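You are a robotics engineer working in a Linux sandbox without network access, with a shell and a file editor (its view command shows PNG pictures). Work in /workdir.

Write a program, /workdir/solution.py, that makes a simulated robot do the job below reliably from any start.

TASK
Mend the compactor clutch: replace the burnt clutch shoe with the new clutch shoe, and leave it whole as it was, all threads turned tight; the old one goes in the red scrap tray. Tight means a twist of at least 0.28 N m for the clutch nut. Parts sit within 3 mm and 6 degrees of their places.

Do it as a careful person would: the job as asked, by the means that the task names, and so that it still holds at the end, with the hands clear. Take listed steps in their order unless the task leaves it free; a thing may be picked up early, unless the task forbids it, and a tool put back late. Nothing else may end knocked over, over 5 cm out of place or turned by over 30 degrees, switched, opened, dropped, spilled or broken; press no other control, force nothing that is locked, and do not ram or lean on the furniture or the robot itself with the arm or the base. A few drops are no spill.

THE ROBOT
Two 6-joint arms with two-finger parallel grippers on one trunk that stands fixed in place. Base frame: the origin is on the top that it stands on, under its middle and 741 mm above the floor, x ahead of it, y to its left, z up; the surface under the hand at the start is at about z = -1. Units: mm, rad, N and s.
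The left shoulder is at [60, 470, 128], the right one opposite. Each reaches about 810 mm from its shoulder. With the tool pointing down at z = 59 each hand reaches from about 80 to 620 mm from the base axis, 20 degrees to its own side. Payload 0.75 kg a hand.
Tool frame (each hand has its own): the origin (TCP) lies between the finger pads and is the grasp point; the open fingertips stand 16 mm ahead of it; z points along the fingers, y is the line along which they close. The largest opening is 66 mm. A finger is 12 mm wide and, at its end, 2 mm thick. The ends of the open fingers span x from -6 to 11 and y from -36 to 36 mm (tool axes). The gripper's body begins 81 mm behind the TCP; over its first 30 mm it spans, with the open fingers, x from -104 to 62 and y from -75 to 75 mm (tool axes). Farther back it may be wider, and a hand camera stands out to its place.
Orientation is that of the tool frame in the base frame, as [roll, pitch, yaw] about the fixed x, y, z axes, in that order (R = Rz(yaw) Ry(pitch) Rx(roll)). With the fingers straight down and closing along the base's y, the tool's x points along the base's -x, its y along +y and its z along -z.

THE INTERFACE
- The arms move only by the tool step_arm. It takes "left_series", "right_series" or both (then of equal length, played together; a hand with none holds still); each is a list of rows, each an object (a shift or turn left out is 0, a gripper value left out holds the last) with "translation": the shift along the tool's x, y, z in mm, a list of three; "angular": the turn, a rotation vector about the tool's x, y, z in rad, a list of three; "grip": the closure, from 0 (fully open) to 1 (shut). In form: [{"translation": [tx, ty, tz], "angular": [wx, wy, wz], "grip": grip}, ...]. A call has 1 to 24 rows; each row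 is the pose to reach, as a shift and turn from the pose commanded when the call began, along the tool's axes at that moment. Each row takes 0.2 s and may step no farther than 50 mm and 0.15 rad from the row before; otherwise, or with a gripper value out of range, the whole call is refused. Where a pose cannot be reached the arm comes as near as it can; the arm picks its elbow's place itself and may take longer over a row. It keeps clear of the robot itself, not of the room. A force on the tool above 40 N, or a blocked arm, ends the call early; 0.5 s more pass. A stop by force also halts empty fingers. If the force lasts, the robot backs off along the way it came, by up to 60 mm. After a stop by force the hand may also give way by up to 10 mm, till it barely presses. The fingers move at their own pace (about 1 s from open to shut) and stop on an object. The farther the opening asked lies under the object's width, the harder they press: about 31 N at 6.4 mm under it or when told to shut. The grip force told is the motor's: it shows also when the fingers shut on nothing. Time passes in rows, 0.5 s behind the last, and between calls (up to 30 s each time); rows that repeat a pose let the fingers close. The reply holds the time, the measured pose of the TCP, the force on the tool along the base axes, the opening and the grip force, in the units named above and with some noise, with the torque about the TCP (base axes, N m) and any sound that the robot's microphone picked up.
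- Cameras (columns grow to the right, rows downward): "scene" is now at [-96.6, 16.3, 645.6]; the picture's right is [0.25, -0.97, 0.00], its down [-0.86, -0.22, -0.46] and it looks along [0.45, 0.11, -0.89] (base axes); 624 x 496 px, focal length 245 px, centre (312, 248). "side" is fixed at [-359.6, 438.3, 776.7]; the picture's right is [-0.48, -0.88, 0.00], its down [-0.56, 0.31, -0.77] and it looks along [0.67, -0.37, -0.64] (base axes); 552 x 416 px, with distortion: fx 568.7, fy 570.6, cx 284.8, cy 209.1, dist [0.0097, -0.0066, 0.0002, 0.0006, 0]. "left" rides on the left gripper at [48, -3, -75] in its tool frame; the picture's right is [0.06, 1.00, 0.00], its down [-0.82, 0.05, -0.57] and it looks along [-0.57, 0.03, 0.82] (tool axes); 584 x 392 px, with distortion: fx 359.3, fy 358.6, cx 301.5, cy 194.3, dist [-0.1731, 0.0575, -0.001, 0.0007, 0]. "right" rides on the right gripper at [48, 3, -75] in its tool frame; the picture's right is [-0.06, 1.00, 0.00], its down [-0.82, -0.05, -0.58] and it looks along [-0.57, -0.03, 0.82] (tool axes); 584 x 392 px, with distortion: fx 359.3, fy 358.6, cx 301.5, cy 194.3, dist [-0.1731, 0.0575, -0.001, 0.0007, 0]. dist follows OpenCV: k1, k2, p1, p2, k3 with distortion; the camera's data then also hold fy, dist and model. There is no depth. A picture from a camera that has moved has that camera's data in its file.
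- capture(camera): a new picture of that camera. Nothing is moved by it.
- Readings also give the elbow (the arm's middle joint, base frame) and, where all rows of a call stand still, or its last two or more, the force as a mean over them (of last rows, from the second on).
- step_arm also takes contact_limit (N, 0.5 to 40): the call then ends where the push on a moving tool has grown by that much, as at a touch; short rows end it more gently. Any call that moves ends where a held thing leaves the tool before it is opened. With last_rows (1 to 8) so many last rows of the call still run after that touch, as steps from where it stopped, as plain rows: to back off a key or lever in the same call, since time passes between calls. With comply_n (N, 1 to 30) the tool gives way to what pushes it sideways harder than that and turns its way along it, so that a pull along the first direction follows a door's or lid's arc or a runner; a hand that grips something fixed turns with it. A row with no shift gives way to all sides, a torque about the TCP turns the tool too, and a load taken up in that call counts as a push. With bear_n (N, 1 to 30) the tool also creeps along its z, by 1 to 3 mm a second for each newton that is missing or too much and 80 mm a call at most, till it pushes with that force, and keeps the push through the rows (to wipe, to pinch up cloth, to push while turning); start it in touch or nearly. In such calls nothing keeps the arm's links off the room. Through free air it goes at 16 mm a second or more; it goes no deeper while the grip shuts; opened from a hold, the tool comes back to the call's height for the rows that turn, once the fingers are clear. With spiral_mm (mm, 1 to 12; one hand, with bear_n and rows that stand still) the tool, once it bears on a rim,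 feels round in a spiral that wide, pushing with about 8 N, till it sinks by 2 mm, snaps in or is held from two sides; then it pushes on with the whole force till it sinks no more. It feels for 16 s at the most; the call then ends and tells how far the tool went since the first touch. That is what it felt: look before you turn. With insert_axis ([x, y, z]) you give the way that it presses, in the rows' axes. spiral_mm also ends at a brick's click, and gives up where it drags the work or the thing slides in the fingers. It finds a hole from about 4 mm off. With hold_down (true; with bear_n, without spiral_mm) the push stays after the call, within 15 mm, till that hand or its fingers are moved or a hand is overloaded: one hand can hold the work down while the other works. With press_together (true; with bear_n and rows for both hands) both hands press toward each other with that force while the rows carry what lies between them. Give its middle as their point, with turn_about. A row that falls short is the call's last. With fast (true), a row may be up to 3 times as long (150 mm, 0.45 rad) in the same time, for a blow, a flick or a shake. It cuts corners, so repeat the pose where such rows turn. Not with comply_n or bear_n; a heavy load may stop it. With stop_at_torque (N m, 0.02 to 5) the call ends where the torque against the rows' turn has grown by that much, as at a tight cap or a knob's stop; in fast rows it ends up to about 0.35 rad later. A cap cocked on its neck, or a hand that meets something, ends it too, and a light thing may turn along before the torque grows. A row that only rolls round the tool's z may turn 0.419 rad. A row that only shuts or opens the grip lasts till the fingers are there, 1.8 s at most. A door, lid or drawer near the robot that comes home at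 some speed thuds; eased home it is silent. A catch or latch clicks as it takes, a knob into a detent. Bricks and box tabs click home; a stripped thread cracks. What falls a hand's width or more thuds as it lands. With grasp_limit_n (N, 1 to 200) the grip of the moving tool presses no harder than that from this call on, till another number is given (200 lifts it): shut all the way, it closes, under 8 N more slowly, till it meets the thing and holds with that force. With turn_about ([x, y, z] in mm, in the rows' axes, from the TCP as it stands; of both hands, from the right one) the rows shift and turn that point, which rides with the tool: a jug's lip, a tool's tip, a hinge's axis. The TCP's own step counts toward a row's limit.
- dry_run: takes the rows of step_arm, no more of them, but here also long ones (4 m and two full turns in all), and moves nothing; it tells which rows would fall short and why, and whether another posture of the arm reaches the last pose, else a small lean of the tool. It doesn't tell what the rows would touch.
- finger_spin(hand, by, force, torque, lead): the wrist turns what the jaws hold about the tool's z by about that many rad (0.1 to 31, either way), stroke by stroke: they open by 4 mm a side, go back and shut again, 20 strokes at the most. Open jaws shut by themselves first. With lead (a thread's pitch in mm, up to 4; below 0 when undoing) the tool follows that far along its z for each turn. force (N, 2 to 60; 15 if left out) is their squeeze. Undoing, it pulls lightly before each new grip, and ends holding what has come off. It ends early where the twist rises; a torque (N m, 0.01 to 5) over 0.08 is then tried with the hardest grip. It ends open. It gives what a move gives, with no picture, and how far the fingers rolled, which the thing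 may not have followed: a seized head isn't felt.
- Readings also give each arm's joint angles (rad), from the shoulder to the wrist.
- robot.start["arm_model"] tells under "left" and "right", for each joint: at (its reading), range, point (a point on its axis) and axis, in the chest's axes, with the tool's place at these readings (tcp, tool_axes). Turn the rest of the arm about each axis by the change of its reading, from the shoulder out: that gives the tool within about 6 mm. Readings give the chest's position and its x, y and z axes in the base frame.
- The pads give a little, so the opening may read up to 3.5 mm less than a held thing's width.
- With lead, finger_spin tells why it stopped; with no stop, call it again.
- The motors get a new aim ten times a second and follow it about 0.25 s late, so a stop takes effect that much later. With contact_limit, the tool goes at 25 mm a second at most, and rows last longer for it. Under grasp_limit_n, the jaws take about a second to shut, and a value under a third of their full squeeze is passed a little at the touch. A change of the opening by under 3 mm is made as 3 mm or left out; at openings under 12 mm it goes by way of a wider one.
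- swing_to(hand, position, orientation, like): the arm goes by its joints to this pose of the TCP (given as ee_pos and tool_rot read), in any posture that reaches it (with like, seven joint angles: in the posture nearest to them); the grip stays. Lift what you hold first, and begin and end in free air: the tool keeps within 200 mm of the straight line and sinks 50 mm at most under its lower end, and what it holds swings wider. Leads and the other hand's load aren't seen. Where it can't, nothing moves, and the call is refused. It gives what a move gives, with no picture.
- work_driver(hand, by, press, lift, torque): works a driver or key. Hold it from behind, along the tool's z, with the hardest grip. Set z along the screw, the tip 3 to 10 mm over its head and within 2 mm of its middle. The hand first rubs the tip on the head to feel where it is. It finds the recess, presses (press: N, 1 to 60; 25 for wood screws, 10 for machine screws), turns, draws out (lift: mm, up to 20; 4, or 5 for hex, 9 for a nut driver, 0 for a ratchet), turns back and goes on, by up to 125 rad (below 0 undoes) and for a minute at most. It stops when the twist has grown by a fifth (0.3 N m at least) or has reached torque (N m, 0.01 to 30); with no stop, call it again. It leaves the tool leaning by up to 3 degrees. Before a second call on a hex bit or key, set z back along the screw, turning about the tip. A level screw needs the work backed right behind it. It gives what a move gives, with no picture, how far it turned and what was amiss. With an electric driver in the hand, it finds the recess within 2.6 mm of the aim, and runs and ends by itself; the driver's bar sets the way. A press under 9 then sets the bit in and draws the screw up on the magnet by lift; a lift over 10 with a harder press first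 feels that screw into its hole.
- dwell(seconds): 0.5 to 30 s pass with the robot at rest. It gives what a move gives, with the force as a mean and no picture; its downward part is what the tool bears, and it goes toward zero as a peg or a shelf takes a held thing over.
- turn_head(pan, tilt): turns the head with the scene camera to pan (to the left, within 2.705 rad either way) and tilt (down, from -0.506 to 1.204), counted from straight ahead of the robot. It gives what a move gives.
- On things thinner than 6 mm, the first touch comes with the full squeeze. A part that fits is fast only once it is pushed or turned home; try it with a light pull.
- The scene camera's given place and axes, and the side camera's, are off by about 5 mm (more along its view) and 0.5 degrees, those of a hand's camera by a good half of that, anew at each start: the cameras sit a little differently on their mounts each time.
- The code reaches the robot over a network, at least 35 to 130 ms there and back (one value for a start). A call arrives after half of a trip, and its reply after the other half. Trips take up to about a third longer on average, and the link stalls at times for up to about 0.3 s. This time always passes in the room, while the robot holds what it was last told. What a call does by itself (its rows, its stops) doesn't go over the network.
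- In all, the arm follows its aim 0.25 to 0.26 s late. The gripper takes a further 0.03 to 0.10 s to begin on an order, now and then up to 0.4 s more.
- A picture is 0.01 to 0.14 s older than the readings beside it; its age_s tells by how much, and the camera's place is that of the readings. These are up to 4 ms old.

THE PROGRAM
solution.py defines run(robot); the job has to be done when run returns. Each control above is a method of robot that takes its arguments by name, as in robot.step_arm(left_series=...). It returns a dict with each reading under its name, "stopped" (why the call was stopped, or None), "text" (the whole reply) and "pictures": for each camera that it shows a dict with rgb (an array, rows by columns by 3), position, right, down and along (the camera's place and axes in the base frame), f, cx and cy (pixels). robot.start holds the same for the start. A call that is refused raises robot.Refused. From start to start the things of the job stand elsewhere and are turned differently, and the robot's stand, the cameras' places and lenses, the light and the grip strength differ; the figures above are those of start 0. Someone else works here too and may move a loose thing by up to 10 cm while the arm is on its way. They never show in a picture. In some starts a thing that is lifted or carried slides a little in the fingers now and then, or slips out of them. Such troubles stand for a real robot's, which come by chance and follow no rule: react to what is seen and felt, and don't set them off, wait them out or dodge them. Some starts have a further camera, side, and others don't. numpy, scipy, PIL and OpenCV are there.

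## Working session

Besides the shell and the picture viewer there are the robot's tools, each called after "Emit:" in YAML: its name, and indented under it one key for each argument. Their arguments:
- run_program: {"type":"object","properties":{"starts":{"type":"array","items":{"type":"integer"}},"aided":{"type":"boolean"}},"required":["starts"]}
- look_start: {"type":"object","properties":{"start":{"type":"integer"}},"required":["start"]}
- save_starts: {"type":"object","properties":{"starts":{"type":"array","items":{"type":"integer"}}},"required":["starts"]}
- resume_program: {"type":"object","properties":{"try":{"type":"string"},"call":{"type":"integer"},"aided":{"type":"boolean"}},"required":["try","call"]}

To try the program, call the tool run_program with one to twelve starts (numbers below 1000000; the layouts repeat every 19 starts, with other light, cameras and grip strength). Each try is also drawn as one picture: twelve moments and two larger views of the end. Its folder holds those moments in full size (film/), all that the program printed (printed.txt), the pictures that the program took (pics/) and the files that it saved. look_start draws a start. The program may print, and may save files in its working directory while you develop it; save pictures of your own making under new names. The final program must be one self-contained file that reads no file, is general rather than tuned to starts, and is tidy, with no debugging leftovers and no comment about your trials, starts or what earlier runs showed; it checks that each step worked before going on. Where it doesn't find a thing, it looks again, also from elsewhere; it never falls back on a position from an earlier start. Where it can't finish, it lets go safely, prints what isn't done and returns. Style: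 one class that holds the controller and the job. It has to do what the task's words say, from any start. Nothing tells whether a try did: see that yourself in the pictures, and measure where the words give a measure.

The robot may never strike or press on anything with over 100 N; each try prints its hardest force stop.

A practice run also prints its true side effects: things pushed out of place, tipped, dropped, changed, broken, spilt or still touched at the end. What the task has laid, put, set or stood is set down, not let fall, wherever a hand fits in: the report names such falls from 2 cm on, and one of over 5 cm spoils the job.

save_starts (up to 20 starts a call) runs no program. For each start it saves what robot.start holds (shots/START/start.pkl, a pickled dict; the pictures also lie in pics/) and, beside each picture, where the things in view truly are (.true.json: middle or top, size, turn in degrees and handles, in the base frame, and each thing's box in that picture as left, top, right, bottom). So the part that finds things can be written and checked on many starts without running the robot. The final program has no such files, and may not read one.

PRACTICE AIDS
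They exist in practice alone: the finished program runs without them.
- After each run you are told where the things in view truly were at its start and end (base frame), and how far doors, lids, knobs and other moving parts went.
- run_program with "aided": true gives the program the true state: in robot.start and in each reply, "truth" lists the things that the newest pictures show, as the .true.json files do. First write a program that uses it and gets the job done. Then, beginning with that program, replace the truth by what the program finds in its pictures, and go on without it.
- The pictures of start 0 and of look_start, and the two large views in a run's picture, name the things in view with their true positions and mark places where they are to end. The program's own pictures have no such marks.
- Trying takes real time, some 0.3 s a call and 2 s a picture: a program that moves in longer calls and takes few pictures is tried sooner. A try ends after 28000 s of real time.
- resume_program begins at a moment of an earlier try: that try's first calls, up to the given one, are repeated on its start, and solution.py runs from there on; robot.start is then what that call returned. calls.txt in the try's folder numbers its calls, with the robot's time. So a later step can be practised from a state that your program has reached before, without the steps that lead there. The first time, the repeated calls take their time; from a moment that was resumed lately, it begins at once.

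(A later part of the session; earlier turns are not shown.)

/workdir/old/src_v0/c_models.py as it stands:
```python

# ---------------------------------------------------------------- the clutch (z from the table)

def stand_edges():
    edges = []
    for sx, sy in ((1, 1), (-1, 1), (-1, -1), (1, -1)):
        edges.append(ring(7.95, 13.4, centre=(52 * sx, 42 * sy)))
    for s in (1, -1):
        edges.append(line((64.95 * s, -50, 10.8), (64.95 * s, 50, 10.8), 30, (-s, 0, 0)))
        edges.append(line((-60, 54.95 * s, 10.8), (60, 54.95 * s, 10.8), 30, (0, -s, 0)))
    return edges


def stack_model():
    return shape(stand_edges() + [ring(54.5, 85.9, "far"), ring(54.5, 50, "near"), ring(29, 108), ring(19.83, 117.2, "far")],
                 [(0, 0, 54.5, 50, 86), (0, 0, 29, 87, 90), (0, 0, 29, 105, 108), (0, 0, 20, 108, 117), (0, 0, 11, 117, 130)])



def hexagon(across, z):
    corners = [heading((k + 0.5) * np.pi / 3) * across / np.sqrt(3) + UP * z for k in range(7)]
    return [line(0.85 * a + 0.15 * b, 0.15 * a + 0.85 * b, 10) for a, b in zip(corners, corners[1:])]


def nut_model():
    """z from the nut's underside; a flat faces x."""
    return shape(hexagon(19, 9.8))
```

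```bash
cd /workdir && cat src/c_models.py src/d_ctrl.py
```

```text
# ---------------------------------------------------------------- the clutch

def hexagon(across, z, facing=0):
    corners = [heading((k + 0.5) * np.pi / 3) * across / np.sqrt(3) + UP * z for k in range(7)]
    return [line(0.85 * a + 0.15 * b, 0.15 * a + 0.85 * b, 10, (a + b) * [facing, facing, 0])
            for a, b in zip(corners, corners[1:])]


def stand_model():
    """The plate with its bolts, the hub and the shaft."""
    edges = [ring(7.95, 13.4, centre=(x, y)) for x in (52, -52) for y in (42, -42)]
    for s in (1, -1):
        edges.append(line((64.95 * s, -50, PLATE_TOP), (64.95 * s, 50, PLATE_TOP), 30, (-s, 0, 0)))
        edges.append(line((-60, 54.95 * s, PLATE_TOP), (60, 54.95 * s, PLATE_TOP), 30, (0, -s, 0)))
    return shape(edges, [(0, 0, 48.8, 38, HUB_TOP), (0, 0, 12.4, 0, 67.7), (0, 0, 9.3, 0, 112), (0, 0, 6, 0, SHAFT_TOP)])


def stack_model():
    """The whole clutch."""
    edges = [moved_edges(np.eye(4), stand_model()), ring(54.5, 85.9, "far"), ring(54.5, 50, "near"),
             ring(29, 108), ring(19.83, 117.2, "far")]
    return shape(edges, [(0, 0, 54.5, 50, 86), (0, 0, 29, 87, 90), (0, 0, 29, 105, 108), (0, 0, 20, 108, 117),
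                         (0, 0, 11, 117, 130)])


def shoe_model():
    """A shoe about the middle of its underside; x points away from the shaft."""
    half, axis, chord = np.radians(50), (-SHOE_MIDDLE, 0), 27.35
    corner, end = np.array([chord - SHOE_MIDDLE, chord * np.tan(half), 20]), heading(half) * 50 + [*axis, 20]
    edges = [ring(50, 19.9, "all", axis, half), ring(46.65, 19.8, "all", axis, half), ring(50, 0, "near", axis, half),
             line(corner * [1, -1, 1], corner, 40), line(corner * [1, -1, 0], corner * [1, 1, 0], 30, (-1, 0, 0))]
    for s in (1, -1):
        edges += [ring(4, 19.85, centre=(37.15 - SHOE_MIDDLE, 15.05 * s)), line(corner * [1, s, 1], end * [1, s, 1], 6)]
    return shape(edges, [(-y * y / 180, y, 11.2 - y * y / 165, 0, 20) for y in range(-32, 33, 4)])


def shoe_seat(number):
    return upright((0, 0, 0), number * 2 * np.pi / 3) @ pose((SHOE_MIDDLE, 0, HUB_TOP))


def hub_model():
    """The bare hub with its three shoes."""
    shoe, seats = shoe_model(), [shoe_seat(number) for number in range(3)]
    return shape([moved_edges(seat, shoe) for seat in seats],
                 sum((moved_solids(seat, shoe.solids) for seat in seats), stand_model().solids))


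def new_part(name, model, face, width, tip, opening, **other):
    """A part, with heights from its underside.

    face: the height of its widest top face. width, tip, opening: how wide it is where the fingers
    take it, how high their tips then are and how far they open. pad: where it then lies along the
    tool's x. yaws: the turns at which it looks different. turns: those at which it is the same.
    clearness: the share of its edges that has to show in a picture.
    """
    part = SimpleNamespace(
        name=name, model=model, face=face, width=width, tip=tip, opening=opening, pad=3.0, weight=1.0,
        radius=apart(model.points, np.zeros(2)).max(), height=model.points[:, 2].max(), entry=SHAFT_TOP,
        yaws=[0.0], turns=np.arange(12) * np.pi / 6, clearness=0.68, is_shoe=False, pose=None, seat=None)
    vars(part).update(other)
    return part


def stack_parts():
    """The parts that lie over the shoes, from the top down."""
    nut = shape(hexagon(19.1, 9.6) + hexagon(19.1, 0, 1) + [ring(6.24, 9.6)], [(0, 0, 9.6, 0, 9.6)])
    washer = shape([ring(19.9, 8), ring(6.5, 8), ring(19.9, 0, "near")], [(0, 0, 19.9, 0, 8)])
    sheave = shape([ring(29, 21.5), ring(16.6, 22), ring(29, 0.6, "near")], [(0, 0, 29, 0, 22)])
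    drum = shape([ring(54.45, 36.9), ring(54.45, 0, "near"), ring(15, 59.7), ring(10, 59.3), ring(15, 37.6, "near")],
                 [(0, 0, 54.4, 0, 37), (0, 0, 15, 37, 59.5)])
    cover = shape([ring(45.8, 2.2), ring(17, 15.7), ring(9.87, 15.2), ring(17, 2.8, "near")],
                  [(0, 0, 45.8, 0, 2.4), (0, 0, 17, 2, 15.4)])
    return [new_part("nut", nut, 9.6, 19.1, 1.3, 33, seat=pose(UP * 117.2), pad=0.0, weight=0.2, clearness=0.52,
                     yaws=np.radians(np.arange(0, 60, 15)), turns=np.arange(6) * np.pi / 3),
            new_part("washer", washer, 8, 39.8, 1.5, 54, seat=pose(UP * 109.1), weight=0.4),
            new_part("sheave", sheave, 21.7, 58, 13, OPEN, seat=pose(UP * 86.3), weight=3.0),
            new_part("drum", drum, 36.9, 30, 41, 44, seat=pose(UP * 49), weight=6.0),
            new_part("cover", cover, 2.2, 33.6, 5, 48, seat=pose(UP * 67), weight=2.0)]


def new_shoe(name):
    return new_part(name, shoe_model(), 20, 22.8, 13, 31, is_shoe=True, entry=PIN_TOP, weight=1.5,
                    yaws=np.radians(np.arange(0, 360, 7.5)), turns=[0.0])


def grips_on(part, seated=False):
    """Tool poses in the part's frame. With a plain one the part can be fitted; the others add reach.

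    A seated shoe is taken with the hand tilted away from the shaft.
    """
    yaws, tilts = part.turns, [0.0]
    if part.is_shoe:
        yaws, tilts = [0, np.pi], [0.12] if seated else [0.0, 0.12, -0.12]
    return [SimpleNamespace(
        plain=tilt == tilts[0] and lean == 0, cost=4 * abs(tilt - tilts[0]) + 5 * abs(lean),
        pose=pose(UP * max(part.tip, 1 + 5 * abs(lean)), (0, tilt, 0)) @ downward((0, 0, 0), yaw + np.pi / 2)
        @ pose(turn=(0, lean, 0)) @ pose((-part.pad, 0, -FINGERTIP)))
        for yaw in yaws for tilt in tilts for lean in ([0] if seated else [0, 0.2, -0.2, -0.45])]


class Trouble(Exception):
    """A step did not work."""


class Lost(Trouble):
    """A step did not work, and trying it again would not help."""


class ClutchJob:
    """The controller of the two arms, and the job."""

    def __init__(self, robot):
        self.robot = robot
        self.reading = robot.start
        self.arms = [self.new_arm(name) for name in ("left", "right")]
        self.arm = None                             # the one that is at work
        self.stack = stack_parts()
        self.nut = self.stack[0]
        self.fresh, self.burnt = new_shoe("new shoe"), new_shoe("burnt shoe")
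        self.sound = [new_shoe("sound shoe") for _ in range(2)]
        self.parts = self.stack + self.sound + [self.fresh, self.burnt]
        self.stand = stand_model()
        self.clutch = self.clutch_guess = self.tray = None
        self.threaded = True                        # whether the nut is on its thread
        self.sightings = []
        self.scene_shift = np.zeros(3)              # from the scene camera's frame to that of the arms
        self.ground = np.zeros(PLAN.shape[:2])      # heights of all that is no part of the job

    def new_arm(self, name):
        """An arm's model, with all its joints turned back to zero, and its state."""
        start = self.robot.start
        model = start["arm_model"][name]
        joints = [0, 1, 3, 4, 5, 6]
        chest = np.array(start["chest position"])
        axes = np.array(model["axis"])[joints]
        tool = pose(np.array(model["tcp"]) + chest)
        tool[:3, :3] = Rotation.from_matrix(np.array(model["tool_axes"]).T).as_matrix()
        arm = SimpleNamespace(
            name=name, points=np.array(model["point"])[joints] + chest, home=tool,
            axes=axes / np.linalg.norm(axes, axis=1, keepdims=True), joints=joints,
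            zero=np.array(model["at"])[joints], limits=np.array(model["range"])[joints],
            offset=np.zeros(6), lag=np.c_[np.zeros(6), FRICTION],
            lag_doubt=np.array([np.diag([6e-3, f / 5]) ** 2 for f in FRICTION]), mount_fit=None,
            holding=None, held=None, calibrated=False)
        arm.limits = arm.limits - arm.zero[:, None]
        arm.shoulder = arm.points[1]
        self.read_arm(arm)
        arm.aim = forward(arm, arm.q)[0]
        arm.mount = arm.read_mount = inverse(arm.aim) @ camera_pose(start["pictures"][name])
        return arm

    # ------------------------------------------------------------ readings

    def call(self, control, **arguments):
        """Use a control that moves or waits, and take in its readings."""
        try:
            self.reading = getattr(self.robot, control)(**arguments)
        except self.robot.Refused as refusal:
            raise Trouble(f"{control} was refused: {refusal}")
        for arm in self.arms:
            self.read_arm(arm)
        return self.reading

    def read_arm(self, arm):
        T = pose(self.reading[f"{arm.name}_ee_pos"])
        T[:3, :3] = Rotation.from_euler("xyz", self.reading[f"{arm.name}_tool_rot"]).as_matrix()
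        q = np.array(self.reading[f"{arm.name}_joint angles"])[arm.joints] - arm.zero
        exact = backward(arm, T, q)
        arm.q = exact if exact is not None and np.abs(exact - q).max() < 4 * TICK else q
        arm.roll = -(arm.axes[5] @ arm.home[:3, 2]) * (arm.q[5] + arm.zero[5])   # anticlockwise from above
        arm.gap = self.reading[f"{arm.name}_finger_gap"]
        arm.twist = self.reading[f"{arm.name}_torque"][2]
        arm.force = np.array(self.reading[f"{arm.name}_contact_force"])

    def tool(self, arm):
        """Where the tool truly is."""
        return forward(arm, arm.q + arm.offset)[0]

    def bearing(self, arm, place):
        """The direction from the arm's shoulder to a place."""
        return np.arctan2(place[1] - arm.shoulder[1], place[0] - arm.shoulder[0])

    def tool_yaw(self, arm, T):
        """The tool's yaw, counted so that the wrist need not pass its stop."""
        bearing = self.bearing(arm, T[:3, 3])
        return bearing + wrap(yaw_of(T) + np.pi - bearing)

    # ------------------------------------------------------------ motion

    def joints_for(self, arm, goal, near):
        """The joint readings at which the tool is truly at the goal, or None if out of reach."""
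        q = backward(arm, goal, near + arm.offset)
        if q is None:
            return None
        q -= arm.offset
        allowed = np.clip(q, arm.limits[:, 0] + 0.04, arm.limits[:, 1] - 0.04)
        return allowed if np.abs(allowed - q).max() < 0.1 and q[2] + arm.zero[2] > 0.33 else None

    def way(self, arm, start, goal, step):
        """Poses along the straight line to the goal."""
        ends = [(T[:3, 3], self.tool_yaw(arm, T)) for T in (start, goal)]
        leans = [turn_of(T @ inverse(downward(*end))) for T, end in zip((start, goal), ends)]
        shift, turn, lean = ends[1][0] - ends[0][0], ends[1][1] - ends[0][1], leans[1] - leans[0]
        angle = abs(turn) + np.linalg.norm(lean)
        count = int(np.ceil(max(np.linalg.norm(shift) / step, angle / min(0.1, step / 100), 1e-6)))
        return [pose(ends[0][0] + shift * s, leans[0] + lean * s) @ downward((0, 0, 0), ends[0][1] + turn * s)
                for s in np.arange(1, count + 1) / count]

    def follow(self, arm, poses, free=True):
        """Lead the tool through true poses. Each joint is aimed ahead by the lag that its friction causes."""
        q, side, aims = arm.q, np.zeros(6), []
        for goal in poses:
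            joints = self.joints_for(arm, goal, q)
            if joints is None and goal is poses[-1]:
                raise Trouble(f"the {arm.name} arm cannot reach {np.round(goal[:3, 3])}")
            if joints is None:
                continue
            before, q = q, joints
            if len(poses) == 1:
                side = np.sign(q - before) * (np.abs(q - before) > 0.55 * TICK)
            else:
                side = np.clip(side + (q - before) / (0.7 * TICK), -1, 1)
            aims.append(q - arm.lag[:, 0] + arm.lag[:, 1] * side)
        start = arm.q
        for first in range(0, len(aims), 22):
            self.send(arm, [forward(arm, aim)[0] for aim in aims[first:first + 22]])
        if np.linalg.norm(arm.force + UP * self.weight(arm)) < (9 if free else 5.5):
            self.learn_lag(arm, start, side, aims[-1], np.abs(q - before))

    def send(self, arm, aims):
        """Command poses as they are, one a row."""
        rows, last = [], arm.aim
        for aim in aims:
            step = twist_of(inverse(last) @ aim)
            count = int(max(np.linalg.norm(step[:3]) / 48, np.linalg.norm(step[3:]) / 0.14)) + 1
            rows += [between(last, aim, (k + 1) / count) for k in range(count)]
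            last = aim
        for first in range(0, len(rows), 23):
            batch = rows[first:first + 23]
            twists = [twist_of(inverse(arm.aim) @ T) for T in batch + batch[-1:]]
            series = [{"translation": t[:3].tolist(), "angular": t[3:].tolist()} for t in twists]
            self.step(arm, series, batch[-1])

    def step(self, arm, series, aim, **options):
        """Play rows that end at the given aim, and check that they ran and that the load is still held."""
        arm.aim = aim
        reply = self.call("step_arm", **{f"{arm.name}_series": series}, **options)
        stopped = reply["stopped"] or ("it fell short" if "short by" in reply["text"] else None)
        if stopped:
            arm.aim = forward(arm, arm.q)[0]
        part = arm.holding
        if part:
            part.pose = self.tool(arm) @ arm.held
            if arm.gap < part.width / 2:
                self.set_load(arm, None)
                raise Trouble(f"the {part.name} slipped from the fingers")
        if stopped and "torque grew" not in stopped:
            raise Trouble(f"the {arm.name} arm stopped: {stopped}")

    def learn_lag(self, arm, start, side, aim, pace):
        """Update each joint's sag and friction from where it came to rest (a Kalman filter)."""
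        moved = arm.q - start
        side = np.where(np.abs(side) > 0.99, side, np.sign(moved) * (np.abs(moved) > 1.5 * TICK))
        arm.lag_doubt[:, 0, 0] += (4e-3 * np.abs(moved).max()) ** 2 + (0.35 * JITTER) ** 2
        arm.lag_doubt[:, 1, 1] += 1e-4 ** 2
        for j in np.flatnonzero(side):
            row = np.array([1.0, -side[j]])
            doubt = arm.lag_doubt[j]
            gain = doubt @ row / (row @ doubt @ row + JITTER[j] ** 2 + (0.08 * pace[j]) ** 2)
            arm.lag[j] += gain * (arm.q[j] - aim[j] - row @ arm.lag[j])
            arm.lag_doubt[j] = doubt - np.outer(gain, row @ doubt)
        arm.lag[:, 1] = np.clip(arm.lag[:, 1], 0.4 * FRICTION, 2.5 * FRICTION)

    def glide(self, arm, poses):
        """Follow poses through free air, easing in at the end."""
        before = ([self.tool(arm)] + poses)[-2]
        self.follow(arm, poses[:-1] + [between(before, poses[-1], share) for share in (0.65, 0.9, 1.0)])

    def move(self, arm, goal, step=8.0):
        self.glide(arm, self.way(arm, self.tool(arm), goal, step))

    def miss(self, arm, goal):
        """How far the tool is off the goal; its height and its turn count less."""
        T = self.tool(arm)
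        return np.linalg.norm(np.r_[(goal[:3, 3] - T[:3, 3]) * [1, 1, 0.5], 40 * turn_of(goal @ inverse(T))])

    def settle(self, arm, goal, enough=0.55):
        for _ in range(7):
            if self.miss(arm, goal) < enough:
                return
            self.follow(arm, [goal])
            enough *= 1.07

    def lean(self, arm, goal, step=2.5):
        """Aim at a true pose with no allowance for friction, so that the arm pulls towards it like a spring."""
        q = self.joints_for(arm, goal, arm.q)
        if q is None:
            raise Trouble(f"the {arm.name} arm cannot reach {np.round(goal[:3, 3])}")
        aim = forward(arm, q - arm.lag[:, 0])[0]
        count = int(np.linalg.norm(aim[:3, 3] - arm.aim[:3, 3]) / step) + 1
        self.send(arm, [between(arm.aim, aim, (k + 1) / count) for k in range(count)])

    def roll(self, arm, angle, rise=0.0, step=0.4, **options):
        """Turn the wrist alone, clockwise as seen from above."""
        count = int(abs(angle) / step) + 1
        shares = [(k + 1) / count for k in range(count)] + [1.0]
        series = [{"translation": [0, 0, -rise * s], "angular": [0, 0, angle * s]} for s in shares]
        self.step(arm, series, arm.aim @ pose((0, 0, -rise), (0, 0, angle)), **options)

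    def set_fingers(self, arm, opening):
        row = {"grip": float(np.clip(1 - opening / OPEN, 0, 1))}
        self.step(arm, [row] * 3, arm.aim)

    def weight(self, arm):
        return arm.holding.weight if arm.holding else 0.0

    def set_load(self, arm, part):
        """Note what the hand holds, and allow for the sag under its weight."""
        sag = GIVE * forward(arm, arm.q)[1][2] * ((part.weight if part else 0) - self.weight(arm))
        arm.lag[:, 0] -= sag
        arm.lag_doubt[:, 0, 0] += (0.3 * sag) ** 2
        arm.holding, arm.held = part, inverse(self.tool(arm)) @ part.pose if part else None

    # ------------------------------------------------------------ keeping clear

    @property
    def table(self):
        return 0.0 if self.clutch is None else self.clutch[2, 3]

    def solids(self, without=None):
        """The camera's mast, the stand and the parts as upright cylinders."""
        solids = [(0, 0, 50, 0, 50), (-15, 0, 40, 0, 600)]
        if self.clutch is not None:
            solids += moved_solids(self.clutch, self.stand.solids)
        for part in self.parts:
            if part is not without and part.pose is not None:
                solids += moved_solids(part.pose, part.model.solids)
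        return np.array(solids, float)

    def surface(self, places, solids, margin=0.0):
        """The level of the topmost known thing at or within a margin of each place."""
        heights = np.zeros(places.shape[:-1])
        if self.clutch is not None:
            heights[within(self.clutch, PLATE_HALF + margin, places)] = PLATE_TOP
        if self.tray is not None:
            heights[within(self.tray, TRAY_HALF + margin, places)] = TRAY_RIM
            heights[within(self.tray, TRAY_HALF - 3 - margin, places)] = TRAY_FLOOR
        offsets = places[..., None, :2] - solids[:, :2]
        covered = (offsets ** 2).sum(-1) < (solids[:, 2] + margin) ** 2
        return np.maximum(heights + self.table, np.where(covered, solids[:, 4], -np.inf).max(-1, initial=-np.inf))

    def headroom(self, points, solids, floor):
        """How far the points are above all things; the bare table counts as being floor high."""
        cells = np.clip(np.round((points[:, :2] - PLAN[0, 0]) / CELL), 0, np.array(PLAN.shape[1::-1]) - 1).astype(int)
        heights = np.maximum(self.surface(points, solids, 11) - self.table, self.ground[cells[:, 1], cells[:, 0]])
        return (points[:, 2] - self.table - np.where(heights > max(floor, TRAY_FLOOR + 1), heights, floor)).min()

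    def strain(self, arm, T):
        """How awkward a tool pose is for the arm; infinite if it is out of reach."""
        wrist = apply(T, WRIST)
        stretch = np.linalg.norm(wrist - arm.shoulder)
        roll = abs(wrap(yaw_of(T) + np.pi - self.bearing(arm, wrist)))
        if stretch > 598 or apart(wrist, arm.shoulder) < 140 or stretch < 200 or roll > ROLL:
            return np.inf
        return excess(stretch - 565) / 10 + excess(260 - stretch) / 30 + 0.3 * roll

    def travel(self, arm, goal):
        """Go to a true pose on the lowest way that is clear of everything."""
        self.use(arm)
        points, solids = hand_points(arm.gap), self.solids(arm.holding)
        if arm.holding:
            points = np.vstack([points, apply(arm.held, arm.holding.model.points * [1, 1, 0]), arm.held[:3, 3]])
        way = [self.tool(arm)] + self.way(arm, self.tool(arm), goal, 22)
        needed = [T[2, 3] + (18 if arm.holding else 13) - self.headroom(apply(T, points), solids, 20) for T in way]
        levels = np.maximum(maximum_filter(needed, 3), [T[2, 3] for T in way])
        levels = np.minimum(np.maximum.accumulate(levels), np.maximum.accumulate(levels[::-1])[::-1])
        over = [raised(T, min(level - T[2, 3], 200)) for T, level in zip(way, levels)]
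        if levels[0] > way[0][2, 3] + 3:
            self.move(arm, over[0])
        self.glide(arm, over[1:])
        if levels[-1] > goal[2, 3] + 1:
            self.move(arm, goal)

    def use(self, arm):
        """Make this arm the one at work; the other one waits aside."""
        if self.arm and self.arm is not arm:
            self.withdraw(self.arm)
        self.arm = arm

    def withdraw(self, arm):
        self.travel(arm, downward((300, 0.95 * arm.shoulder[1], 300), 0))
        self.arm = None
```

```bash
cd /workdir && cat src/e_look.py
```

```text
    # ------------------------------------------------------------ looking

    def capture(self, camera):
        return view_of(self.robot.capture(camera=camera)["pictures"][camera])

    def overview(self):
        view = self.capture("scene")
        view.camera[:3, 3] += self.scene_shift
        return view

    def look(self, arm):
        """A new picture of the arm's camera, with the camera's true pose."""
        view = self.capture(arm.name)
        q = backward(arm, view.camera @ inverse(arm.read_mount), arm.q)
        view.q = q if q is not None and np.abs(q - arm.q).max() < 0.02 else arm.q
        if arm.mount_fit is None:
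            self.find_mount(arm, view)
        view.camera = forward(arm, view.q + arm.offset)[0] @ arm.mount
        mask_fingers(view, arm.mount, arm.gap)
        return view

    def look_at(self, place, distance, turns=(0, 0.7, -0.7, 1.4, -1.4, 2.1, -2.1), arms=None):
        """Take a picture of a place from the best free pose, or give None if there is none."""
        options, solids = [], self.solids()
        screens = solids[apart(solids, place) > solids[:, 2] + 1]
        for arm in arms or [arm for arm in self.arms if arm.calibrated]:
            for turn in turns:
                for lean in (0, 0.3, 0.55):
                    T = downward(place, self.bearing(arm, place) + turn) @ pose(turn=(0, -lean, 0))
                    T = T @ pose(-apply(arm.mount, UP * distance))
                    if self.headroom(apply(T, hand_points(OPEN)), solids, 0) > 10:
                        screened = hidden(place + grid(20, 20), (T @ arm.mount)[:3, 3], screens).mean()
                        options.append((self.strain(arm, T) + 4 * lean + 5 * screened + 3 * (arm is not self.arm), arm, T))
        cost, arm, T = min(options, key=lambda option: option[0], default=(np.inf, None, None))
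        if cost == np.inf:
            return None
        self.travel(arm, T)
        if arm.gap < OPEN - 4:
            self.set_fingers(arm, OPEN)
        return self.look(arm)

    def best_fit(self, view, model, guesses, spread, reaches=(7, 5, 3, 2), pivot=(0, 0, 0)):
        """The best of the fits from several guesses (poses in the camera's frame)."""
        return max((fit_edges(view, model, guess, spread, reaches, pivot) for guess in guesses),
                   key=lambda fit: fit.count * fit.support)

    # ------------------------------------------------------------ calibration

    def find_mount(self, arm, view):
        """Measure how the camera sits on the hand from the outlines of the fingers."""
        fingers = finger_edges(arm.gap)
        guesses = scan_edges(view, fingers, inverse(arm.read_mount), grid(9, 0.75, np.arange(-8, 8.1, 2)), 2.5)
        fit = self.best_fit(view, fingers, guesses, [3] * 3 + [0.007] * 3, (9, 6, 4, 3, 2))
        if fit.support > 0.7:
            arm.mount_fit, arm.mount = fit, inverse(fit.seen)

    def sight_clutch(self, arm, view, radius):
        """Find the whole clutch in a picture, within a radius of where it is thought to be."""
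        model, shifts = stack_model(), grid(radius, max(1.0, radius / 24), np.arange(-3, 4) * radius / 12)
        guesses = scan_edges(view, model, inverse(view.camera) @ self.clutch, shifts, 2.5)
        if not self.sightings:
            guesses = [guesses[0] @ upright((0, 0, 0), yaw) for yaw in np.radians(np.arange(0, 180, 6))]
        spread = [4] * 3 + [0.06 if radius > 20 else 0.02] * 3
        fit = self.best_fit(view, model, guesses, spread, (9, 7, 5, 3, 2, 2), UP * 80)
        if fit.support < 0.65 or fit.count < 100 or arm.mount_fit is None:
            return False
        if not self.sightings:
            self.clutch_guess = upright(self.clutch[:3, 3], yaw_of(view.camera @ fit.seen))
        doubt = fit.doubt + np.diag([0.3] * 3 + [0.0015] * 3) ** 2
        self.sightings.append(SimpleNamespace(arm=arm, q=view.q, seen=fit.seen,
                                              weight=np.linalg.inv(np.linalg.cholesky(doubt))))
        return True

    def fit_arms(self):
        """Fit the joints' offsets, the cameras' mounts and the clutch's place to all sightings of it."""
        arms = [arm for arm in self.arms if any(s.arm is arm for s in self.sightings)]
        pivot = pose(UP * 80)
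        mount_floor = np.diag([0.1] * 3 + [0.001] * 3) ** 2
        mount_roots = [np.linalg.cholesky(arm.mount_fit.doubt + mount_floor) for arm in arms]

        def unpack(x):
            clutch = self.clutch_guess @ upright(x[:3] * [10, 10, 8], 0.1 * x[3])
            blocks = x[4:].reshape(-1, 2, 6)
            mounts = [root @ block[1] for root, block in zip(mount_roots, blocks)]
            return clutch, {arm.name: (block[0] * JOINT_DOUBT, inverse(arm.mount_fit.seen @ pose(m[:3], m[3:])))
                            for arm, block, m in zip(arms, blocks, mounts)}

        def misses(x):
            clutch, state = unpack(x)
            terms = [x]
            for s in self.sightings:
                offset, mount = state[s.arm.name]
                found = forward(s.arm, s.q + offset)[0] @ mount @ s.seen
                terms.append(s.weight @ twist_of(inverse(clutch @ pivot) @ found @ pivot))
            return np.concatenate(terms)

        result = least_squares(misses, np.zeros(4 + 12 * len(arms)), loss="soft_l1", f_scale=2.5, max_nfev=15)
        clutch, state = unpack(result.x)
        self.place_clutch(clutch)
        for arm in arms:
            arm.offset, arm.mount = state[arm.name]

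    def place_clutch(self, T):
        self.clutch = T
        for part in self.stack:
            part.pose = T @ part.seat

    def calibrate(self, arm):
        """Look at the whole clutch from several sides, and learn the arm's errors from that."""
        count = 0
        for turn, distance in ((0, 290), (0, 210), (-0.6, 200), (-1.3, 200), (1.3, 200), (0.6, 200)):
            view = self.look_at(apply(self.clutch, UP * 85), distance if count else 290, [turn], [arm])
            if view and self.sight_clutch(arm, view, (55, 14, 10, 6)[min(count, 3)]):
                self.fit_arms()
                count += 1
        arm.calibrated = count > 0

    # ------------------------------------------------------------ finding things

    def survey(self):
        """Get the arms out of the way, find the clutch, calibrate on it and map the table."""
        for arm in self.arms:
            self.withdraw(arm)
        for pan in (0.0, 0.4, -0.4):
            self.call("turn_head", pan=pan, tilt=1.1)
            view = self.overview()
            kinds = kinds_at(view, 93)
            score = (share_around(kinds.red, 19, 31) * share_around(kinds.dark, 36, 50)
                     * share_around(~kinds.red, 40, 70) ** 3 * share_around(kinds.bare, 100, 130))
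            for cell in peaks(score, 15, 0.02, 2):
                self.place_clutch(upright((*PLAN[cell], 0)))
                near, far = sorted(self.arms, key=lambda arm: apart(arm.shoulder, PLAN[cell]))
                self.calibrate(near)
                if near.calibrated:
                    self.calibrate(far)
                    self.scene_shift = self.clutch[:3, 3] - [*PLAN[cell], 0]
                    view.camera[:3, 3] += self.scene_shift
                    return self.map_table(view)
                self.withdraw(near)
        raise Trouble("the clutch was not found")

    def map_table(self, view):
        """Find the tray and the new shoe, and note how high all else may be."""
        self.find_tray(view)
        guesses = self.spot_new_shoe(view)
        self.fresh.pose = upright(guesses[0]) if guesses else None
        patches = cv2.connectedComponents(cv2.medianBlur(np.uint8(kinds_at(view, self.table).bare), 5))[1]
        other = patches != np.bincount(patches[patches > 0]).argmax()
        cells = np.c_[PLAN[other], np.full(other.sum(), self.table)]
        solids = self.solids()[2:]
        known = self.surface(cells, solids, 28) > self.table
        other[other] = ~(known | hidden(cells, view.camera[:3, 3], solids + [0, 0, 20, 0, 0]))
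        heights = relief(other, view.camera[:3, 3] - UP * self.table)
        self.ground = np.maximum(maximum_filter(heights, 5), maximum_filter(heights, 15) - 70)

    def spot_new_shoe(self, view):
        """Places where something small and yellow lies on the bare table."""
        kinds = kinds_at(view, self.table + 15)
        score = share_around(kinds.yellow, 0, 30) * share_around(kinds.bare, 48, 64) ** 2
        return [np.r_[PLAN[cell], self.table] for cell in peaks(score, 15, 0.015, 3)]

    def find_tray(self, view):
        """Lay the tray's outline over as much red and as little bare table as can be."""
        kinds = kinds_at(view, self.table + 0.65 * TRAY_RIM)
        evidence = np.float32(kinds.red) - kinds.bare
        span = np.arange(-26, 27) * CELL
        around = np.dstack(np.meshgrid(span, span))
        yaws = np.radians(np.arange(0, 180, 5))
        kernels = [np.float32(within(upright((0, 0, 0), yaw), TRAY_HALF + 6, around)) for yaw in yaws]
        scores = np.array([cv2.filter2D(evidence, -1, kernel / kernel.sum()) for kernel in kernels])
        turn, *cell = np.unravel_index(scores.argmax(), scores.shape)
        if scores.max() > 0.35:
            self.tray = upright((*PLAN[tuple(cell)], self.table), yaws[turn])
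        return scores.max() > 0.35

    def find_burnt_shoe(self):
        """Measure the seats of the three shoes, and tell the burnt one by its dark top."""
        model = hub_model()
        top = np.array([(x, y, 20) for x in (-8, -4, 0, 4) for y in (-23, -6, 0, 6, 23)], float)
        for turn in (0, 1.2, -1.2, 0.6, -0.6):
            view = self.look_at(apply(self.clutch, UP * 70), 215, [turn])
            if view is None:
                continue
            seen = inverse(view.camera) @ self.clutch
            guesses = [seen @ upright((0, 0, 0), yaw) for yaw in np.radians(np.arange(0, 120, 5))]
            fit = self.best_fit(view, model, guesses, [0.7] * 3 + [0.004, 0.004, 0.05])
            hub = upright((0, 0, 0), yaw_of(inverse(seen) @ fit.seen))
            seats = [hub @ shoe_seat(number) for number in range(3)]
            lights = []
            for seat in seats:
                points = apply(self.clutch @ seat, top)
                colours, shown = colours_at(view, points, points[0, 2])
                shown &= ~hidden(points, view.camera[:3, 3], self.solids() + [0, 0, 2, 0, 0])
                lights.append(np.median(colours[shown, :2]) if shown.sum() > 3 else np.nan)
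            order = np.argsort(lights)
            if fit.support > 0.6 and lights[order[0]] < 0.75 * lights[order[1]]:
                for shoe, number in zip([self.burnt] + self.sound, order):
                    shoe.seat, shoe.pose = seats[number], self.clutch @ seats[number]
                self.fresh.seat = self.burnt.seat
                return
        raise Trouble("the burnt shoe could not be told from the others")

    def fit_part(self, view, part, guesses, spread, rigour=1.0):
        """Measure a part's pose in a picture, beginning at guesses of it. Tells whether it is there."""
        solids = self.solids(part)
        solids = solids[apart(solids, guesses[0][:3, 3]) < 150]
        frame = upright(guesses[0][:3, 3], yaw_of(guesses[0]))
        model = shape([moved_edges(np.eye(4), part.model)], part.model.solids + moved_solids(inverse(frame), solids))
        guesses = [inverse(view.camera) @ T for T in guesses]
        reaches = (13, 9, 6, 4, 3, 2) if guesses[0][2, 3] < 125 and part.radius > 25 else (7, 5, 3, 2)
        fit = self.best_fit(view, model, guesses, spread, reaches, UP * part.face)
        if fit.support < rigour * part.clearness or fit.count < 30:
            return False
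        part.pose = view.camera @ fit.seen
        return True

    def refit(self, view, part, radius, tilts, rigour=0.85, levels=(0,)):
        """Measure a part that is close to where it is thought to be."""
        found = scan_edges(view, part.model, inverse(view.camera) @ part.pose, grid(radius, 0.7, levels), 2.0)
        guesses = [part.pose] + [view.camera @ T for T in found]
        if len(part.yaws) > 1:
            guesses += [T @ upright((0, 0, 0), turn) for T in guesses[:2] for turn in (part.yaws[1], -part.yaws[1])]
        return self.fit_part(view, part, guesses, [2, 2, 1.5, *tilts, 0.1], rigour)

    def spot(self, view, part, centre, radius):
        """The likeliest poses of a part that lies on the table or on something, about a centre."""
        span = np.arange(-int(radius + part.radius), int(radius + part.radius) + 1)
        places = np.dstack(np.meshgrid(span, span)) + centre[:2]
        solids = self.solids(part)
        levels = np.round(self.surface(places, solids[apart(solids, centre) < radius + 60]) - self.table)
        levels[apart(places, centre) > radius] = -1
        found = []
        for level, area in zip(*np.unique(levels, return_counts=True)):
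            if 0 <= level < 120 and area > 300:
                scores = face_scores(view, part, places, self.table + level) * (levels == level)
                for cell in peaks(scores.max(0), 7, 0.2, 3):
                    turns = scores[:, cell[0], cell[1]]
                    found.append((turns.max(), upright((*places[cell], self.table + level), part.yaws[turns.argmax()])))
        return [T for _, T in sorted(found, key=lambda entry: -entry[0])[:4]]

    def see_close(self, part, place, turns=(0, 0.7, -0.7, 1.4, -1.4, 2.1, -2.1)):
        """Look for a part from close by. Tells whether it is there."""
        view = self.look_at(place + UP * part.height, 135 + 1.3 * part.radius, turns)
        if view is None:
            return False
        if part.seat is not None and apart((self.clutch @ part.seat)[:3, 3], place) < 12:
            seat = self.clutch @ part.seat
            turned = [seat] if part.is_shoe else [seat @ upright((0, 0, 0), yaw) for yaw in part.yaws]
            for height in np.arange(0, part.entry - part.seat[2, 3] + 2, 3):
                if self.fit_part(view, part, [raised(T, height) for T in turned], [0.8, 0.8, 2, 0.02, 0.02, 0.1]):
                    return True
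        return any(self.fit_part(view, part, [T], [3, 3, 1.5, 0.015, 0.015, 0.1]) for T in self.spot(view, part, place, 35))

    def find(self, part):
        """Look for a part where it was last, then ever farther around, with either hand."""
        last = (self.clutch if part.pose is None else part.pose)[:3, 3].copy()
        if self.see_close(part, last) or self.see_close(part, last, (1.0, -1.0)):
            return
        if part is self.fresh and any(self.see_close(part, place) for place in self.spot_new_shoe(self.overview())):
            return
        for shift in sorted(grid(400, 160), key=np.linalg.norm):
            centre = np.r_[last[:2], self.table] + shift
            view = self.look_at(centre, 360)
            for T in self.spot(view, part, centre, 150) if view else []:
                fit = fit_edges(view, part.model, inverse(view.camera) @ T, [3, 3, 3, 0.02, 0.02, 0.1], (4, 3, 2))
                if fit.support > 0.6 and self.see_close(part, T[:3, 3]):
                    return
        raise Lost(f"the {part.name} was not found")

    def where(self, part):
        """Whether a part is in its seat, in the tray or on the table clear of the clutch."""
        place = part.pose[:3, 3]
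        if part.seat is not None:
            miss = inverse(self.clutch @ part.seat) @ part.pose
            home = self.threaded if part is self.nut else abs(miss[2, 3]) < 2.2
            if home and apart(miss[:3, 3], np.zeros(2)) < 2.5 and tilt_of(miss) < 0.08:
                return SEAT
        if self.tray is not None and within(self.tray, TRAY_HALF, place):
            return TRAY if place[2] < self.table + TRAY_FLOOR + 10 else None
        return TABLE if apart(place, self.clutch[:3, 3]) > 90 + part.radius and place[2] < self.table + 7 else None

    def free_spot(self, part, arms):
        """A clear place on the table that these arms reach. The best one that both reach is kept for passing parts."""
        bare = cv2.medianBlur(np.uint8(kinds_at(self.overview(), self.table).bare), 3) > 0
        room = room_in(bare & (self.surface(PLAN, self.solids(part), 3) <= self.table))
        distance = apart(PLAN, self.clutch[:3, 3])
        hemmed = excess(150 - distance) + excess(150 - apart(PLAN, np.zeros(2))) + excess(-PLAN[..., 0])
        hemmed += 0.3 * (excess(110 - room_in(self.ground < 100)) + excess(PLAN[..., 0] - self.clutch[0, 3] - 40))

        def best(radius, arms):
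            flaws = hemmed + excess(max(radius + 20, 56) - room)
            flaws += sum(excess(np.abs(apart(PLAN, arm.shoulder) - 395) - 130) for arm in arms)
            cost = distance + 10 * flaws + 1e4 * (room < radius + 8)
            return np.unravel_index(cost.argmin(), cost.shape)

        if len(arms) == 1:
            room = np.minimum(room, apart(PLAN, PLAN[best(self.burnt.radius, self.arms)]) - 66)
        cell = best(part.radius, arms)
        if room[cell] < part.radius + 8:
            raise Trouble(f"there is no room on the table for the {part.name}")
        return np.r_[PLAN[cell], self.table]
```

```bash
cd /workdir && cat src/f_hand.py
```

```text
    # ------------------------------------------------------------ handling

    def on_clutch(self, part, place):
        """Whether a pose of the part is on the shaft or the pins."""
        return part.seat is not None and apart((self.clutch @ part.seat)[:3, 3], place[:3, 3]) < 5

    def depth(self, part, place):
        """How far the part has to rise from a pose till it is free."""
        return excess(self.table + part.entry - place[2, 3]) if self.on_clutch(part, place) else 0.0

    def above(self, part, place, height):
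        """The part's pose at a height over a place. Deep on its pins a shoe is rocked outward, so that
        the inner finger stays clear of the shaft's end."""
        rock = 0.1 * np.clip((10 - height) / 8, 0, 1) if part.is_shoe and self.on_clutch(part, place) else 0.0
        return raised(place, height) @ pose(UP * part.tip, (0, rock, 0)) @ pose(-UP * part.tip)

    def effort(self, arm, part, place, grip, solids):
        """How awkward it is to take or put the part at a place with a grip."""
        low, high = (self.above(part, place, height) @ grip for height in (0, self.depth(part, place) + 18))
        strain = max(self.strain(arm, low), self.strain(arm, high))
        if strain == np.inf or self.on_clutch(part, place):
            return strain
        return strain + 0.3 * excess(4 - self.headroom(apply(low, hand_points(part.opening)), solids, -10))

    def places(self, part, target, spot=None):
        """The poses in which the part would be at its target."""
        if target == SEAT:
            return [self.clutch @ part.seat @ upright((0, 0, 0), turn) for turn in part.turns]
        if target == TRAY:
            return [self.tray @ upright(UP * TRAY_FLOOR, turn) for turn in (0, np.pi)]
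        return [upright(spot, turn) for turn in np.arange(12) * np.pi / 6]

    def plan(self, part, target):
        """Choose an arm, a grip and where to: the target, or a spot on the table from which it goes on."""
        arms, grips, solids = [arm for arm in self.arms if arm.calibrated], grips_on(part), self.solids(part)

        def onward(arm, grip):
            if target == TABLE:
                return 0.0
            if target == SEAT and not grip.plain:
                return np.inf
            return min(self.effort(arm, part, place, grip.pose, solids) for place in self.places(part, target))

        usable = grips_on(part, self.on_clutch(part, part.pose))
        options = [(self.effort(arm, part, part.pose, grip.pose, solids) + grip.cost + min(onward(arm, grip), 6)
                    + apart(arm.shoulder, self.clutch[:3, 3]) / 100, arm, grip) for arm in arms for grip in usable]
        cost, arm, grip = min(options, key=lambda option: option[0])
        if cost == np.inf:
            raise Lost(f"the {part.name} is out of reach")
        if target == TABLE:
            return arm, grip.pose, TABLE, self.free_spot(part, [arm])
        if onward(arm, grip) < 6:
            return arm, grip.pose, target, None
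        cost, other = min(((onward(other, grip), other) for other in arms for grip in grips if grip.plain),
                          key=lambda option: option[0])
        if cost == np.inf:
            raise Lost(f"no hand can put the {part.name} {target}")
        return arm, grip.pose, TABLE, self.free_spot(part, [arm, other])

    def slide(self, arm, place, end, offset=(0, 0, 0)):
        """Move the held part up or down over a place in short steps, so that it never pushes hard.

        Gives the height at which it arrived or stuck.
        """
        part = arm.holding
        height = aim = part.pose[2, 3] - place[2, 3]
        way = np.sign(end - height)
        while way * (end - height) > 1.5:
            trail, push = way * (aim - height), -way * (arm.force[2] + part.weight)
            if trail > 9 or trail > 2 and push > (12 if way > 0 else 6.5 + part.weight):
                break
            before = aim if trail > 0 else height
            aim = before + way * np.clip(way * (end - before), 1.5, 2.5 if push > 4.5 else 5 + way)
            self.follow(arm, [pose(offset) @ self.above(part, place, h) @ inverse(arm.held)
                              for h in np.linspace(before, aim, 4)[1:]], free=False)
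            height = part.pose[2, 3] - place[2, 3]
        return height

    def grasp(self, arm, part):
        self.set_fingers(arm, 0)
        if not -3.5 < arm.gap - part.width < 3:
            raise Trouble(f"the fingers did not close on the {part.name}")

    def let_go(self, arm, opening):
        """Take the push off the hand, then open it."""
        self.set_load(arm, None)
        self.lean(arm, self.tool(arm))
        self.set_fingers(arm, opening)

    def check_held(self, arm):
        """Measure how the part sits in the fingers. Tells whether it is seen there."""
        part, view = arm.holding, self.look(arm)
        pads = self.tool(arm) @ pose((0, 0, FINGERTIP - 2))
        part.pose = pads @ pose(turn=(-arm.held[1, 2], 0, 0)) @ inverse(pads) @ part.pose    # they set it square
        tilts = (0.1, 0.01) if part.is_shoe else (0.06, 0.06)
        seen = self.refit(view, part, 7, tilts, 0.75, np.arange(-13.5, 3.1, 1.5))
        if seen:
            arm.held = arm.mount @ inverse(view.camera) @ part.pose
        return seen

    def take(self, arm, part, grip):
        """Pick a part up, or draw it off the clutch."""
        self.use(arm)
        seated = self.on_clutch(part, part.pose)
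        self.set_fingers(arm, part.opening if seated else min(OPEN, part.opening + 8))
        clear = part.height - part.tip + 9
        self.travel(arm, raised(self.above(part, part.pose, 0) @ grip, clear))
        if not self.refit(self.look(arm), part, 6, (0.015, 0.015)):
            raise Trouble(f"the {part.name} is no longer where it was")
        if seated and part is self.nut:
            self.unscrew(arm)
        else:
            goal = self.above(part, part.pose, 0) @ grip
            self.settle(arm, raised(goal, clear - 3), 0.9)
            self.move(arm, goal, 3)
            self.settle(arm, goal, 1.0)
            self.grasp(arm, part)
            self.set_load(arm, part)
        place = upright(part.pose[:3, 3], yaw_of(part.pose))
        free = self.depth(part, place) + 8
        for _ in range(3):
            if self.slide(arm, place, free) > free - 4:
                return
        self.slide(arm, place, -3)
        self.let_go(arm, part.opening)
        raise Trouble(f"the {part.name} does not come off")

    def put(self, arm, target, spot):
        """Carry the held part to its target, set it down or fit it, and let go."""
        part = arm.holding
        place = self.carry(arm, target, spot)
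        if target == TRAY:
            if not self.find_tray(self.overview()):
                raise Trouble("the tray is not seen")
            if apart(self.tray[:3, 3], place[:3, 3]) > 8:
                place = self.carry(arm, target, spot)
        if target == SEAT and part is self.nut:
            self.start_thread(arm, place)
        elif target == SEAT:
            self.insert(arm, place)
        elif self.slide(arm, place, -20) > 7:
            raise Trouble(f"something is under the {part.name}")
        self.let_go(arm, part.opening)
        self.move(arm, raised(self.tool(arm), part.height - part.tip + 6), 4)

    def carry(self, arm, target, spot):
        """Bring the held part over the handiest of its places, and give that place."""
        part, solids = arm.holding, self.solids(arm.holding)
        place = min(self.places(part, target, spot),
                    key=lambda place: self.effort(arm, part, place, inverse(arm.held), solids))
        hover = raised(place, self.depth(part, place) + (46 if target == TRAY else 17))
        self.travel(arm, hover @ inverse(arm.held))
        if not self.check_held(arm):
            if target == SEAT:
                raise Trouble(f"the {part.name} is not seen in the fingers")
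            place = raised(place, 9)                # it may have slid down
        if not part.is_shoe:
            place = upright(place[:3, 3], yaw_of(part.pose))
        return place

    def insert(self, arm, place):
        """Lower the held part over the shaft or the pins; where it sticks, try again a little to the side."""
        part = arm.holding
        height = free = self.depth(part, place)
        for offset in [np.zeros(3)] * 2 + [1.8 * heading(2.4 * k) for k in range(7)]:
            if height > free - 3:
                start = pose(offset) @ self.above(part, place, free + 4) @ inverse(arm.held)
                self.move(arm, start, 3)
                self.settle(arm, start)
            else:
                self.slide(arm, place, height + 4, offset)
            if self.slide(arm, place, -10, offset) > 2:
                self.check_held(arm)
            height = part.pose[2, 3] - place[2, 3]
            if height <= (4 if part.is_shoe else 2):
                return
        raise Trouble(f"the {part.name} does not go home")

    def bring(self, part, target):
        """Get a part to its target and see that it is there; after a mishap, find it and begin anew."""
        reason = "it did not stay"
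        for _ in range(9):
            try:
                self.free_hand()
                self.find(part)
                if self.where(part) == target:
                    return
                arm, grip, stage, spot = self.plan(part, target)
                self.take(arm, part, grip)
                self.put(arm, stage, spot)
            except Lost:
                raise
            except Trouble as trouble:
                reason = trouble
        raise Trouble(f"the {part.name} is not {target}: {reason}")

    def free_hand(self):
        """Set down what the hand still carries after a mishap, or let go of what it still pinches."""
        arm = self.arm
        if arm and arm.holding:
            part = arm.holding
            place = upright(part.pose[:3, 3], yaw_of(part.pose))
            free = self.depth(part, place) + 8
            if self.slide(arm, place, free) > free - 4:
                self.put(arm, TABLE, self.free_spot(part, [arm]))
            else:
                self.let_go(arm, part.opening)
        elif arm and self.reading[f"{arm.name}_gripper_force"] > 5:
            self.let_go(arm, min(OPEN, max(arm.gap + 10, 30)))

    # ------------------------------------------------------------ the nut

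    def grip_nut(self, arm, roll, pad=0.0):
        """With the open fingers about the nut or over it, take it by two flats with the wrist near a roll."""
        nut, axis = self.nut, self.clutch[:3, 3]

        def square_on():
            now = self.tool_yaw(arm, self.tool(arm))
            wanted = now + roll - arm.roll
            yaw = wanted + wrap(yaw_of(nut.pose) + np.pi / 2 - wanted, np.pi / 3)
            return yaw, now - yaw

        turn = square_on()[1]
        if abs(turn) > 0.05:
            self.roll(arm, turn)
        if not self.refit(self.look(arm), nut, 1.5, (0.005, 0.005)):
            raise Trouble("the nut is not seen on its thread")
        roll = arm.roll
        height = max(nut.pose[2, 3], self.table + nut.seat[2, 3]) + nut.tip + FINGERTIP
        goal = downward((*axis[:2], height), square_on()[0]) @ pose((-pad, 0, 0))
        if self.tool(arm)[2, 3] > height + 8:
            self.settle(arm, raised(goal, self.tool(arm)[2, 3] - height), 1.2)
            self.move(arm, goal, 3)
        self.settle(arm, goal, 0.8)
        self.grasp(arm, nut)

    def turn_nut(self, arm, angle, **options):
        """Turn the gripped nut clockwise, following the thread. Gives how far the hand rose beyond that."""
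        before, roll = self.tool(arm), arm.roll
        self.roll(arm, angle, -angle * PITCH / (2 * np.pi), **options)
        turned = arm.roll - roll
        rise = turned * PITCH / (2 * np.pi)
        if not arm.holding:
            self.nut.pose = self.nut.pose @ upright(UP * rise, turned)
        return self.tool(arm)[2, 3] - before[2, 3] - rise

    def comes_up(self, arm):
        """Pull lightly at the gripped nut. Tells whether it follows, being off its thread."""
        low = self.tool(arm)
        self.follow(arm, [raised(low, height) for height in (1.5, 3, 4.5)], free=False)
        return self.tool(arm)[2, 3] > low[2, 3] + 1.8

    def unscrew(self, arm):
        """Undo the nut stroke by stroke under a light pull, till the hand rises with it."""
        nut = self.nut
        for _ in range(14):
            self.grip_nut(arm, 0.55 - ROLL)
            start = self.tool(arm)
            held = inverse(start) @ nut.pose
            self.lean(arm, raised(start, 6))
            gain = self.tool(arm)[2, 3] - start[2, 3] + self.turn_nut(arm, arm.roll - ROLL)
            if nut.pose[2, 3] > self.table + SHAFT_TOP - 3.5 and (gain > 2.5 or self.comes_up(arm)):
                nut.pose, self.threaded = self.tool(arm) @ held, False
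                return self.set_load(arm, nut)
            self.let_go(arm, nut.opening)
        raise Trouble("the nut does not come undone")

    def start_thread(self, arm, place):
        """Set the held nut on the shaft's end and turn it under a light push till it holds against a pull."""
        nut = self.nut
        if apart(arm.held[:3, 3], np.zeros(2)) > 2 or tilt_of(arm.held) > 0.12:
            raise Trouble("the nut sits askew in the fingers")
        for offset in [np.zeros(3)] * 2 + [heading(2.1 * k) for k in range(3)]:
            self.roll(arm, arm.roll - ROLL + 0.1)
            top = downward(place[:3, 3] + UP * self.depth(nut, place) + offset, self.tool_yaw(arm, self.tool(arm)))
            top = top @ pose(-arm.held[:3, 3])
            self.move(arm, raised(top, 3), 3)
            self.settle(arm, raised(top, 3), 0.5)
            self.follow(arm, [raised(top, height) for height in (1.5, 0, -1.5, -3, -4)], free=False)
            self.turn_nut(arm, arm.roll + ROLL, step=0.25, stop_at_torque=0.15)
            if self.reading["stopped"]:             # cocked on the thread
                self.turn_nut(arm, arm.roll - ROLL)
            if not self.comes_up(arm):
                self.threaded = True
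                return
            self.move(arm, raised(top, 6), 3)
        raise Trouble("the nut does not take the thread")

    def run_down(self, arm):
        """Turn the nut down till it bears on the washer."""
        for _ in range(14):
            self.grip_nut(arm, ROLL - 0.55)
            self.lean(arm, self.tool(arm))
            self.turn_nut(arm, arm.roll + ROLL, step=0.25, stop_at_torque=0.12)
            bears = self.reading["stopped"]
            self.let_go(arm, self.nut.opening)
            if bears and self.nut.pose[2, 3] < self.table + self.nut.seat[2, 3] + 2:
                return
        raise Trouble("the nut does not go down")

    def pull_tight(self, arm):
        """Turn the nut on in small steps till the twist is reached; take a new grip when the jaws give."""
        idle, best = [], 0.0
        for _ in range(10):
            self.roll(arm, 0.03)
            idle.append(arm.twist)
        for _ in range(4):
            self.grip_nut(arm, 0.5, pad=3.5)
            self.lean(arm, self.tool(arm))
            gap, twists = arm.gap, []
            while len(twists) < 40 and arm.gap < gap + 0.9 and best < AMPLE:
                self.turn_nut(arm, 0.03)
                twists.append(arm.twist - np.mean(idle[2:]))
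                best = max(best, sum(twists[-3:]) / 3)
            self.let_go(arm, self.nut.opening)
            if best >= AMPLE:
                return
        if best < TIGHT:
            raise Trouble(f"the twist rose only to {best:.2f} N m")

    def tighten(self):
        nut = self.nut
        for tries_left in (2, 1, 0):
            self.bring(nut, SEAT)
            try:
                arm, grip, _, _ = self.plan(nut, SEAT)
                self.use(arm)
                self.set_fingers(arm, nut.opening)
                self.travel(arm, raised(nut.pose @ grip, 17))
                self.run_down(arm)
                return self.pull_tight(arm)
            except Trouble:
                if not tries_left:
                    raise
```

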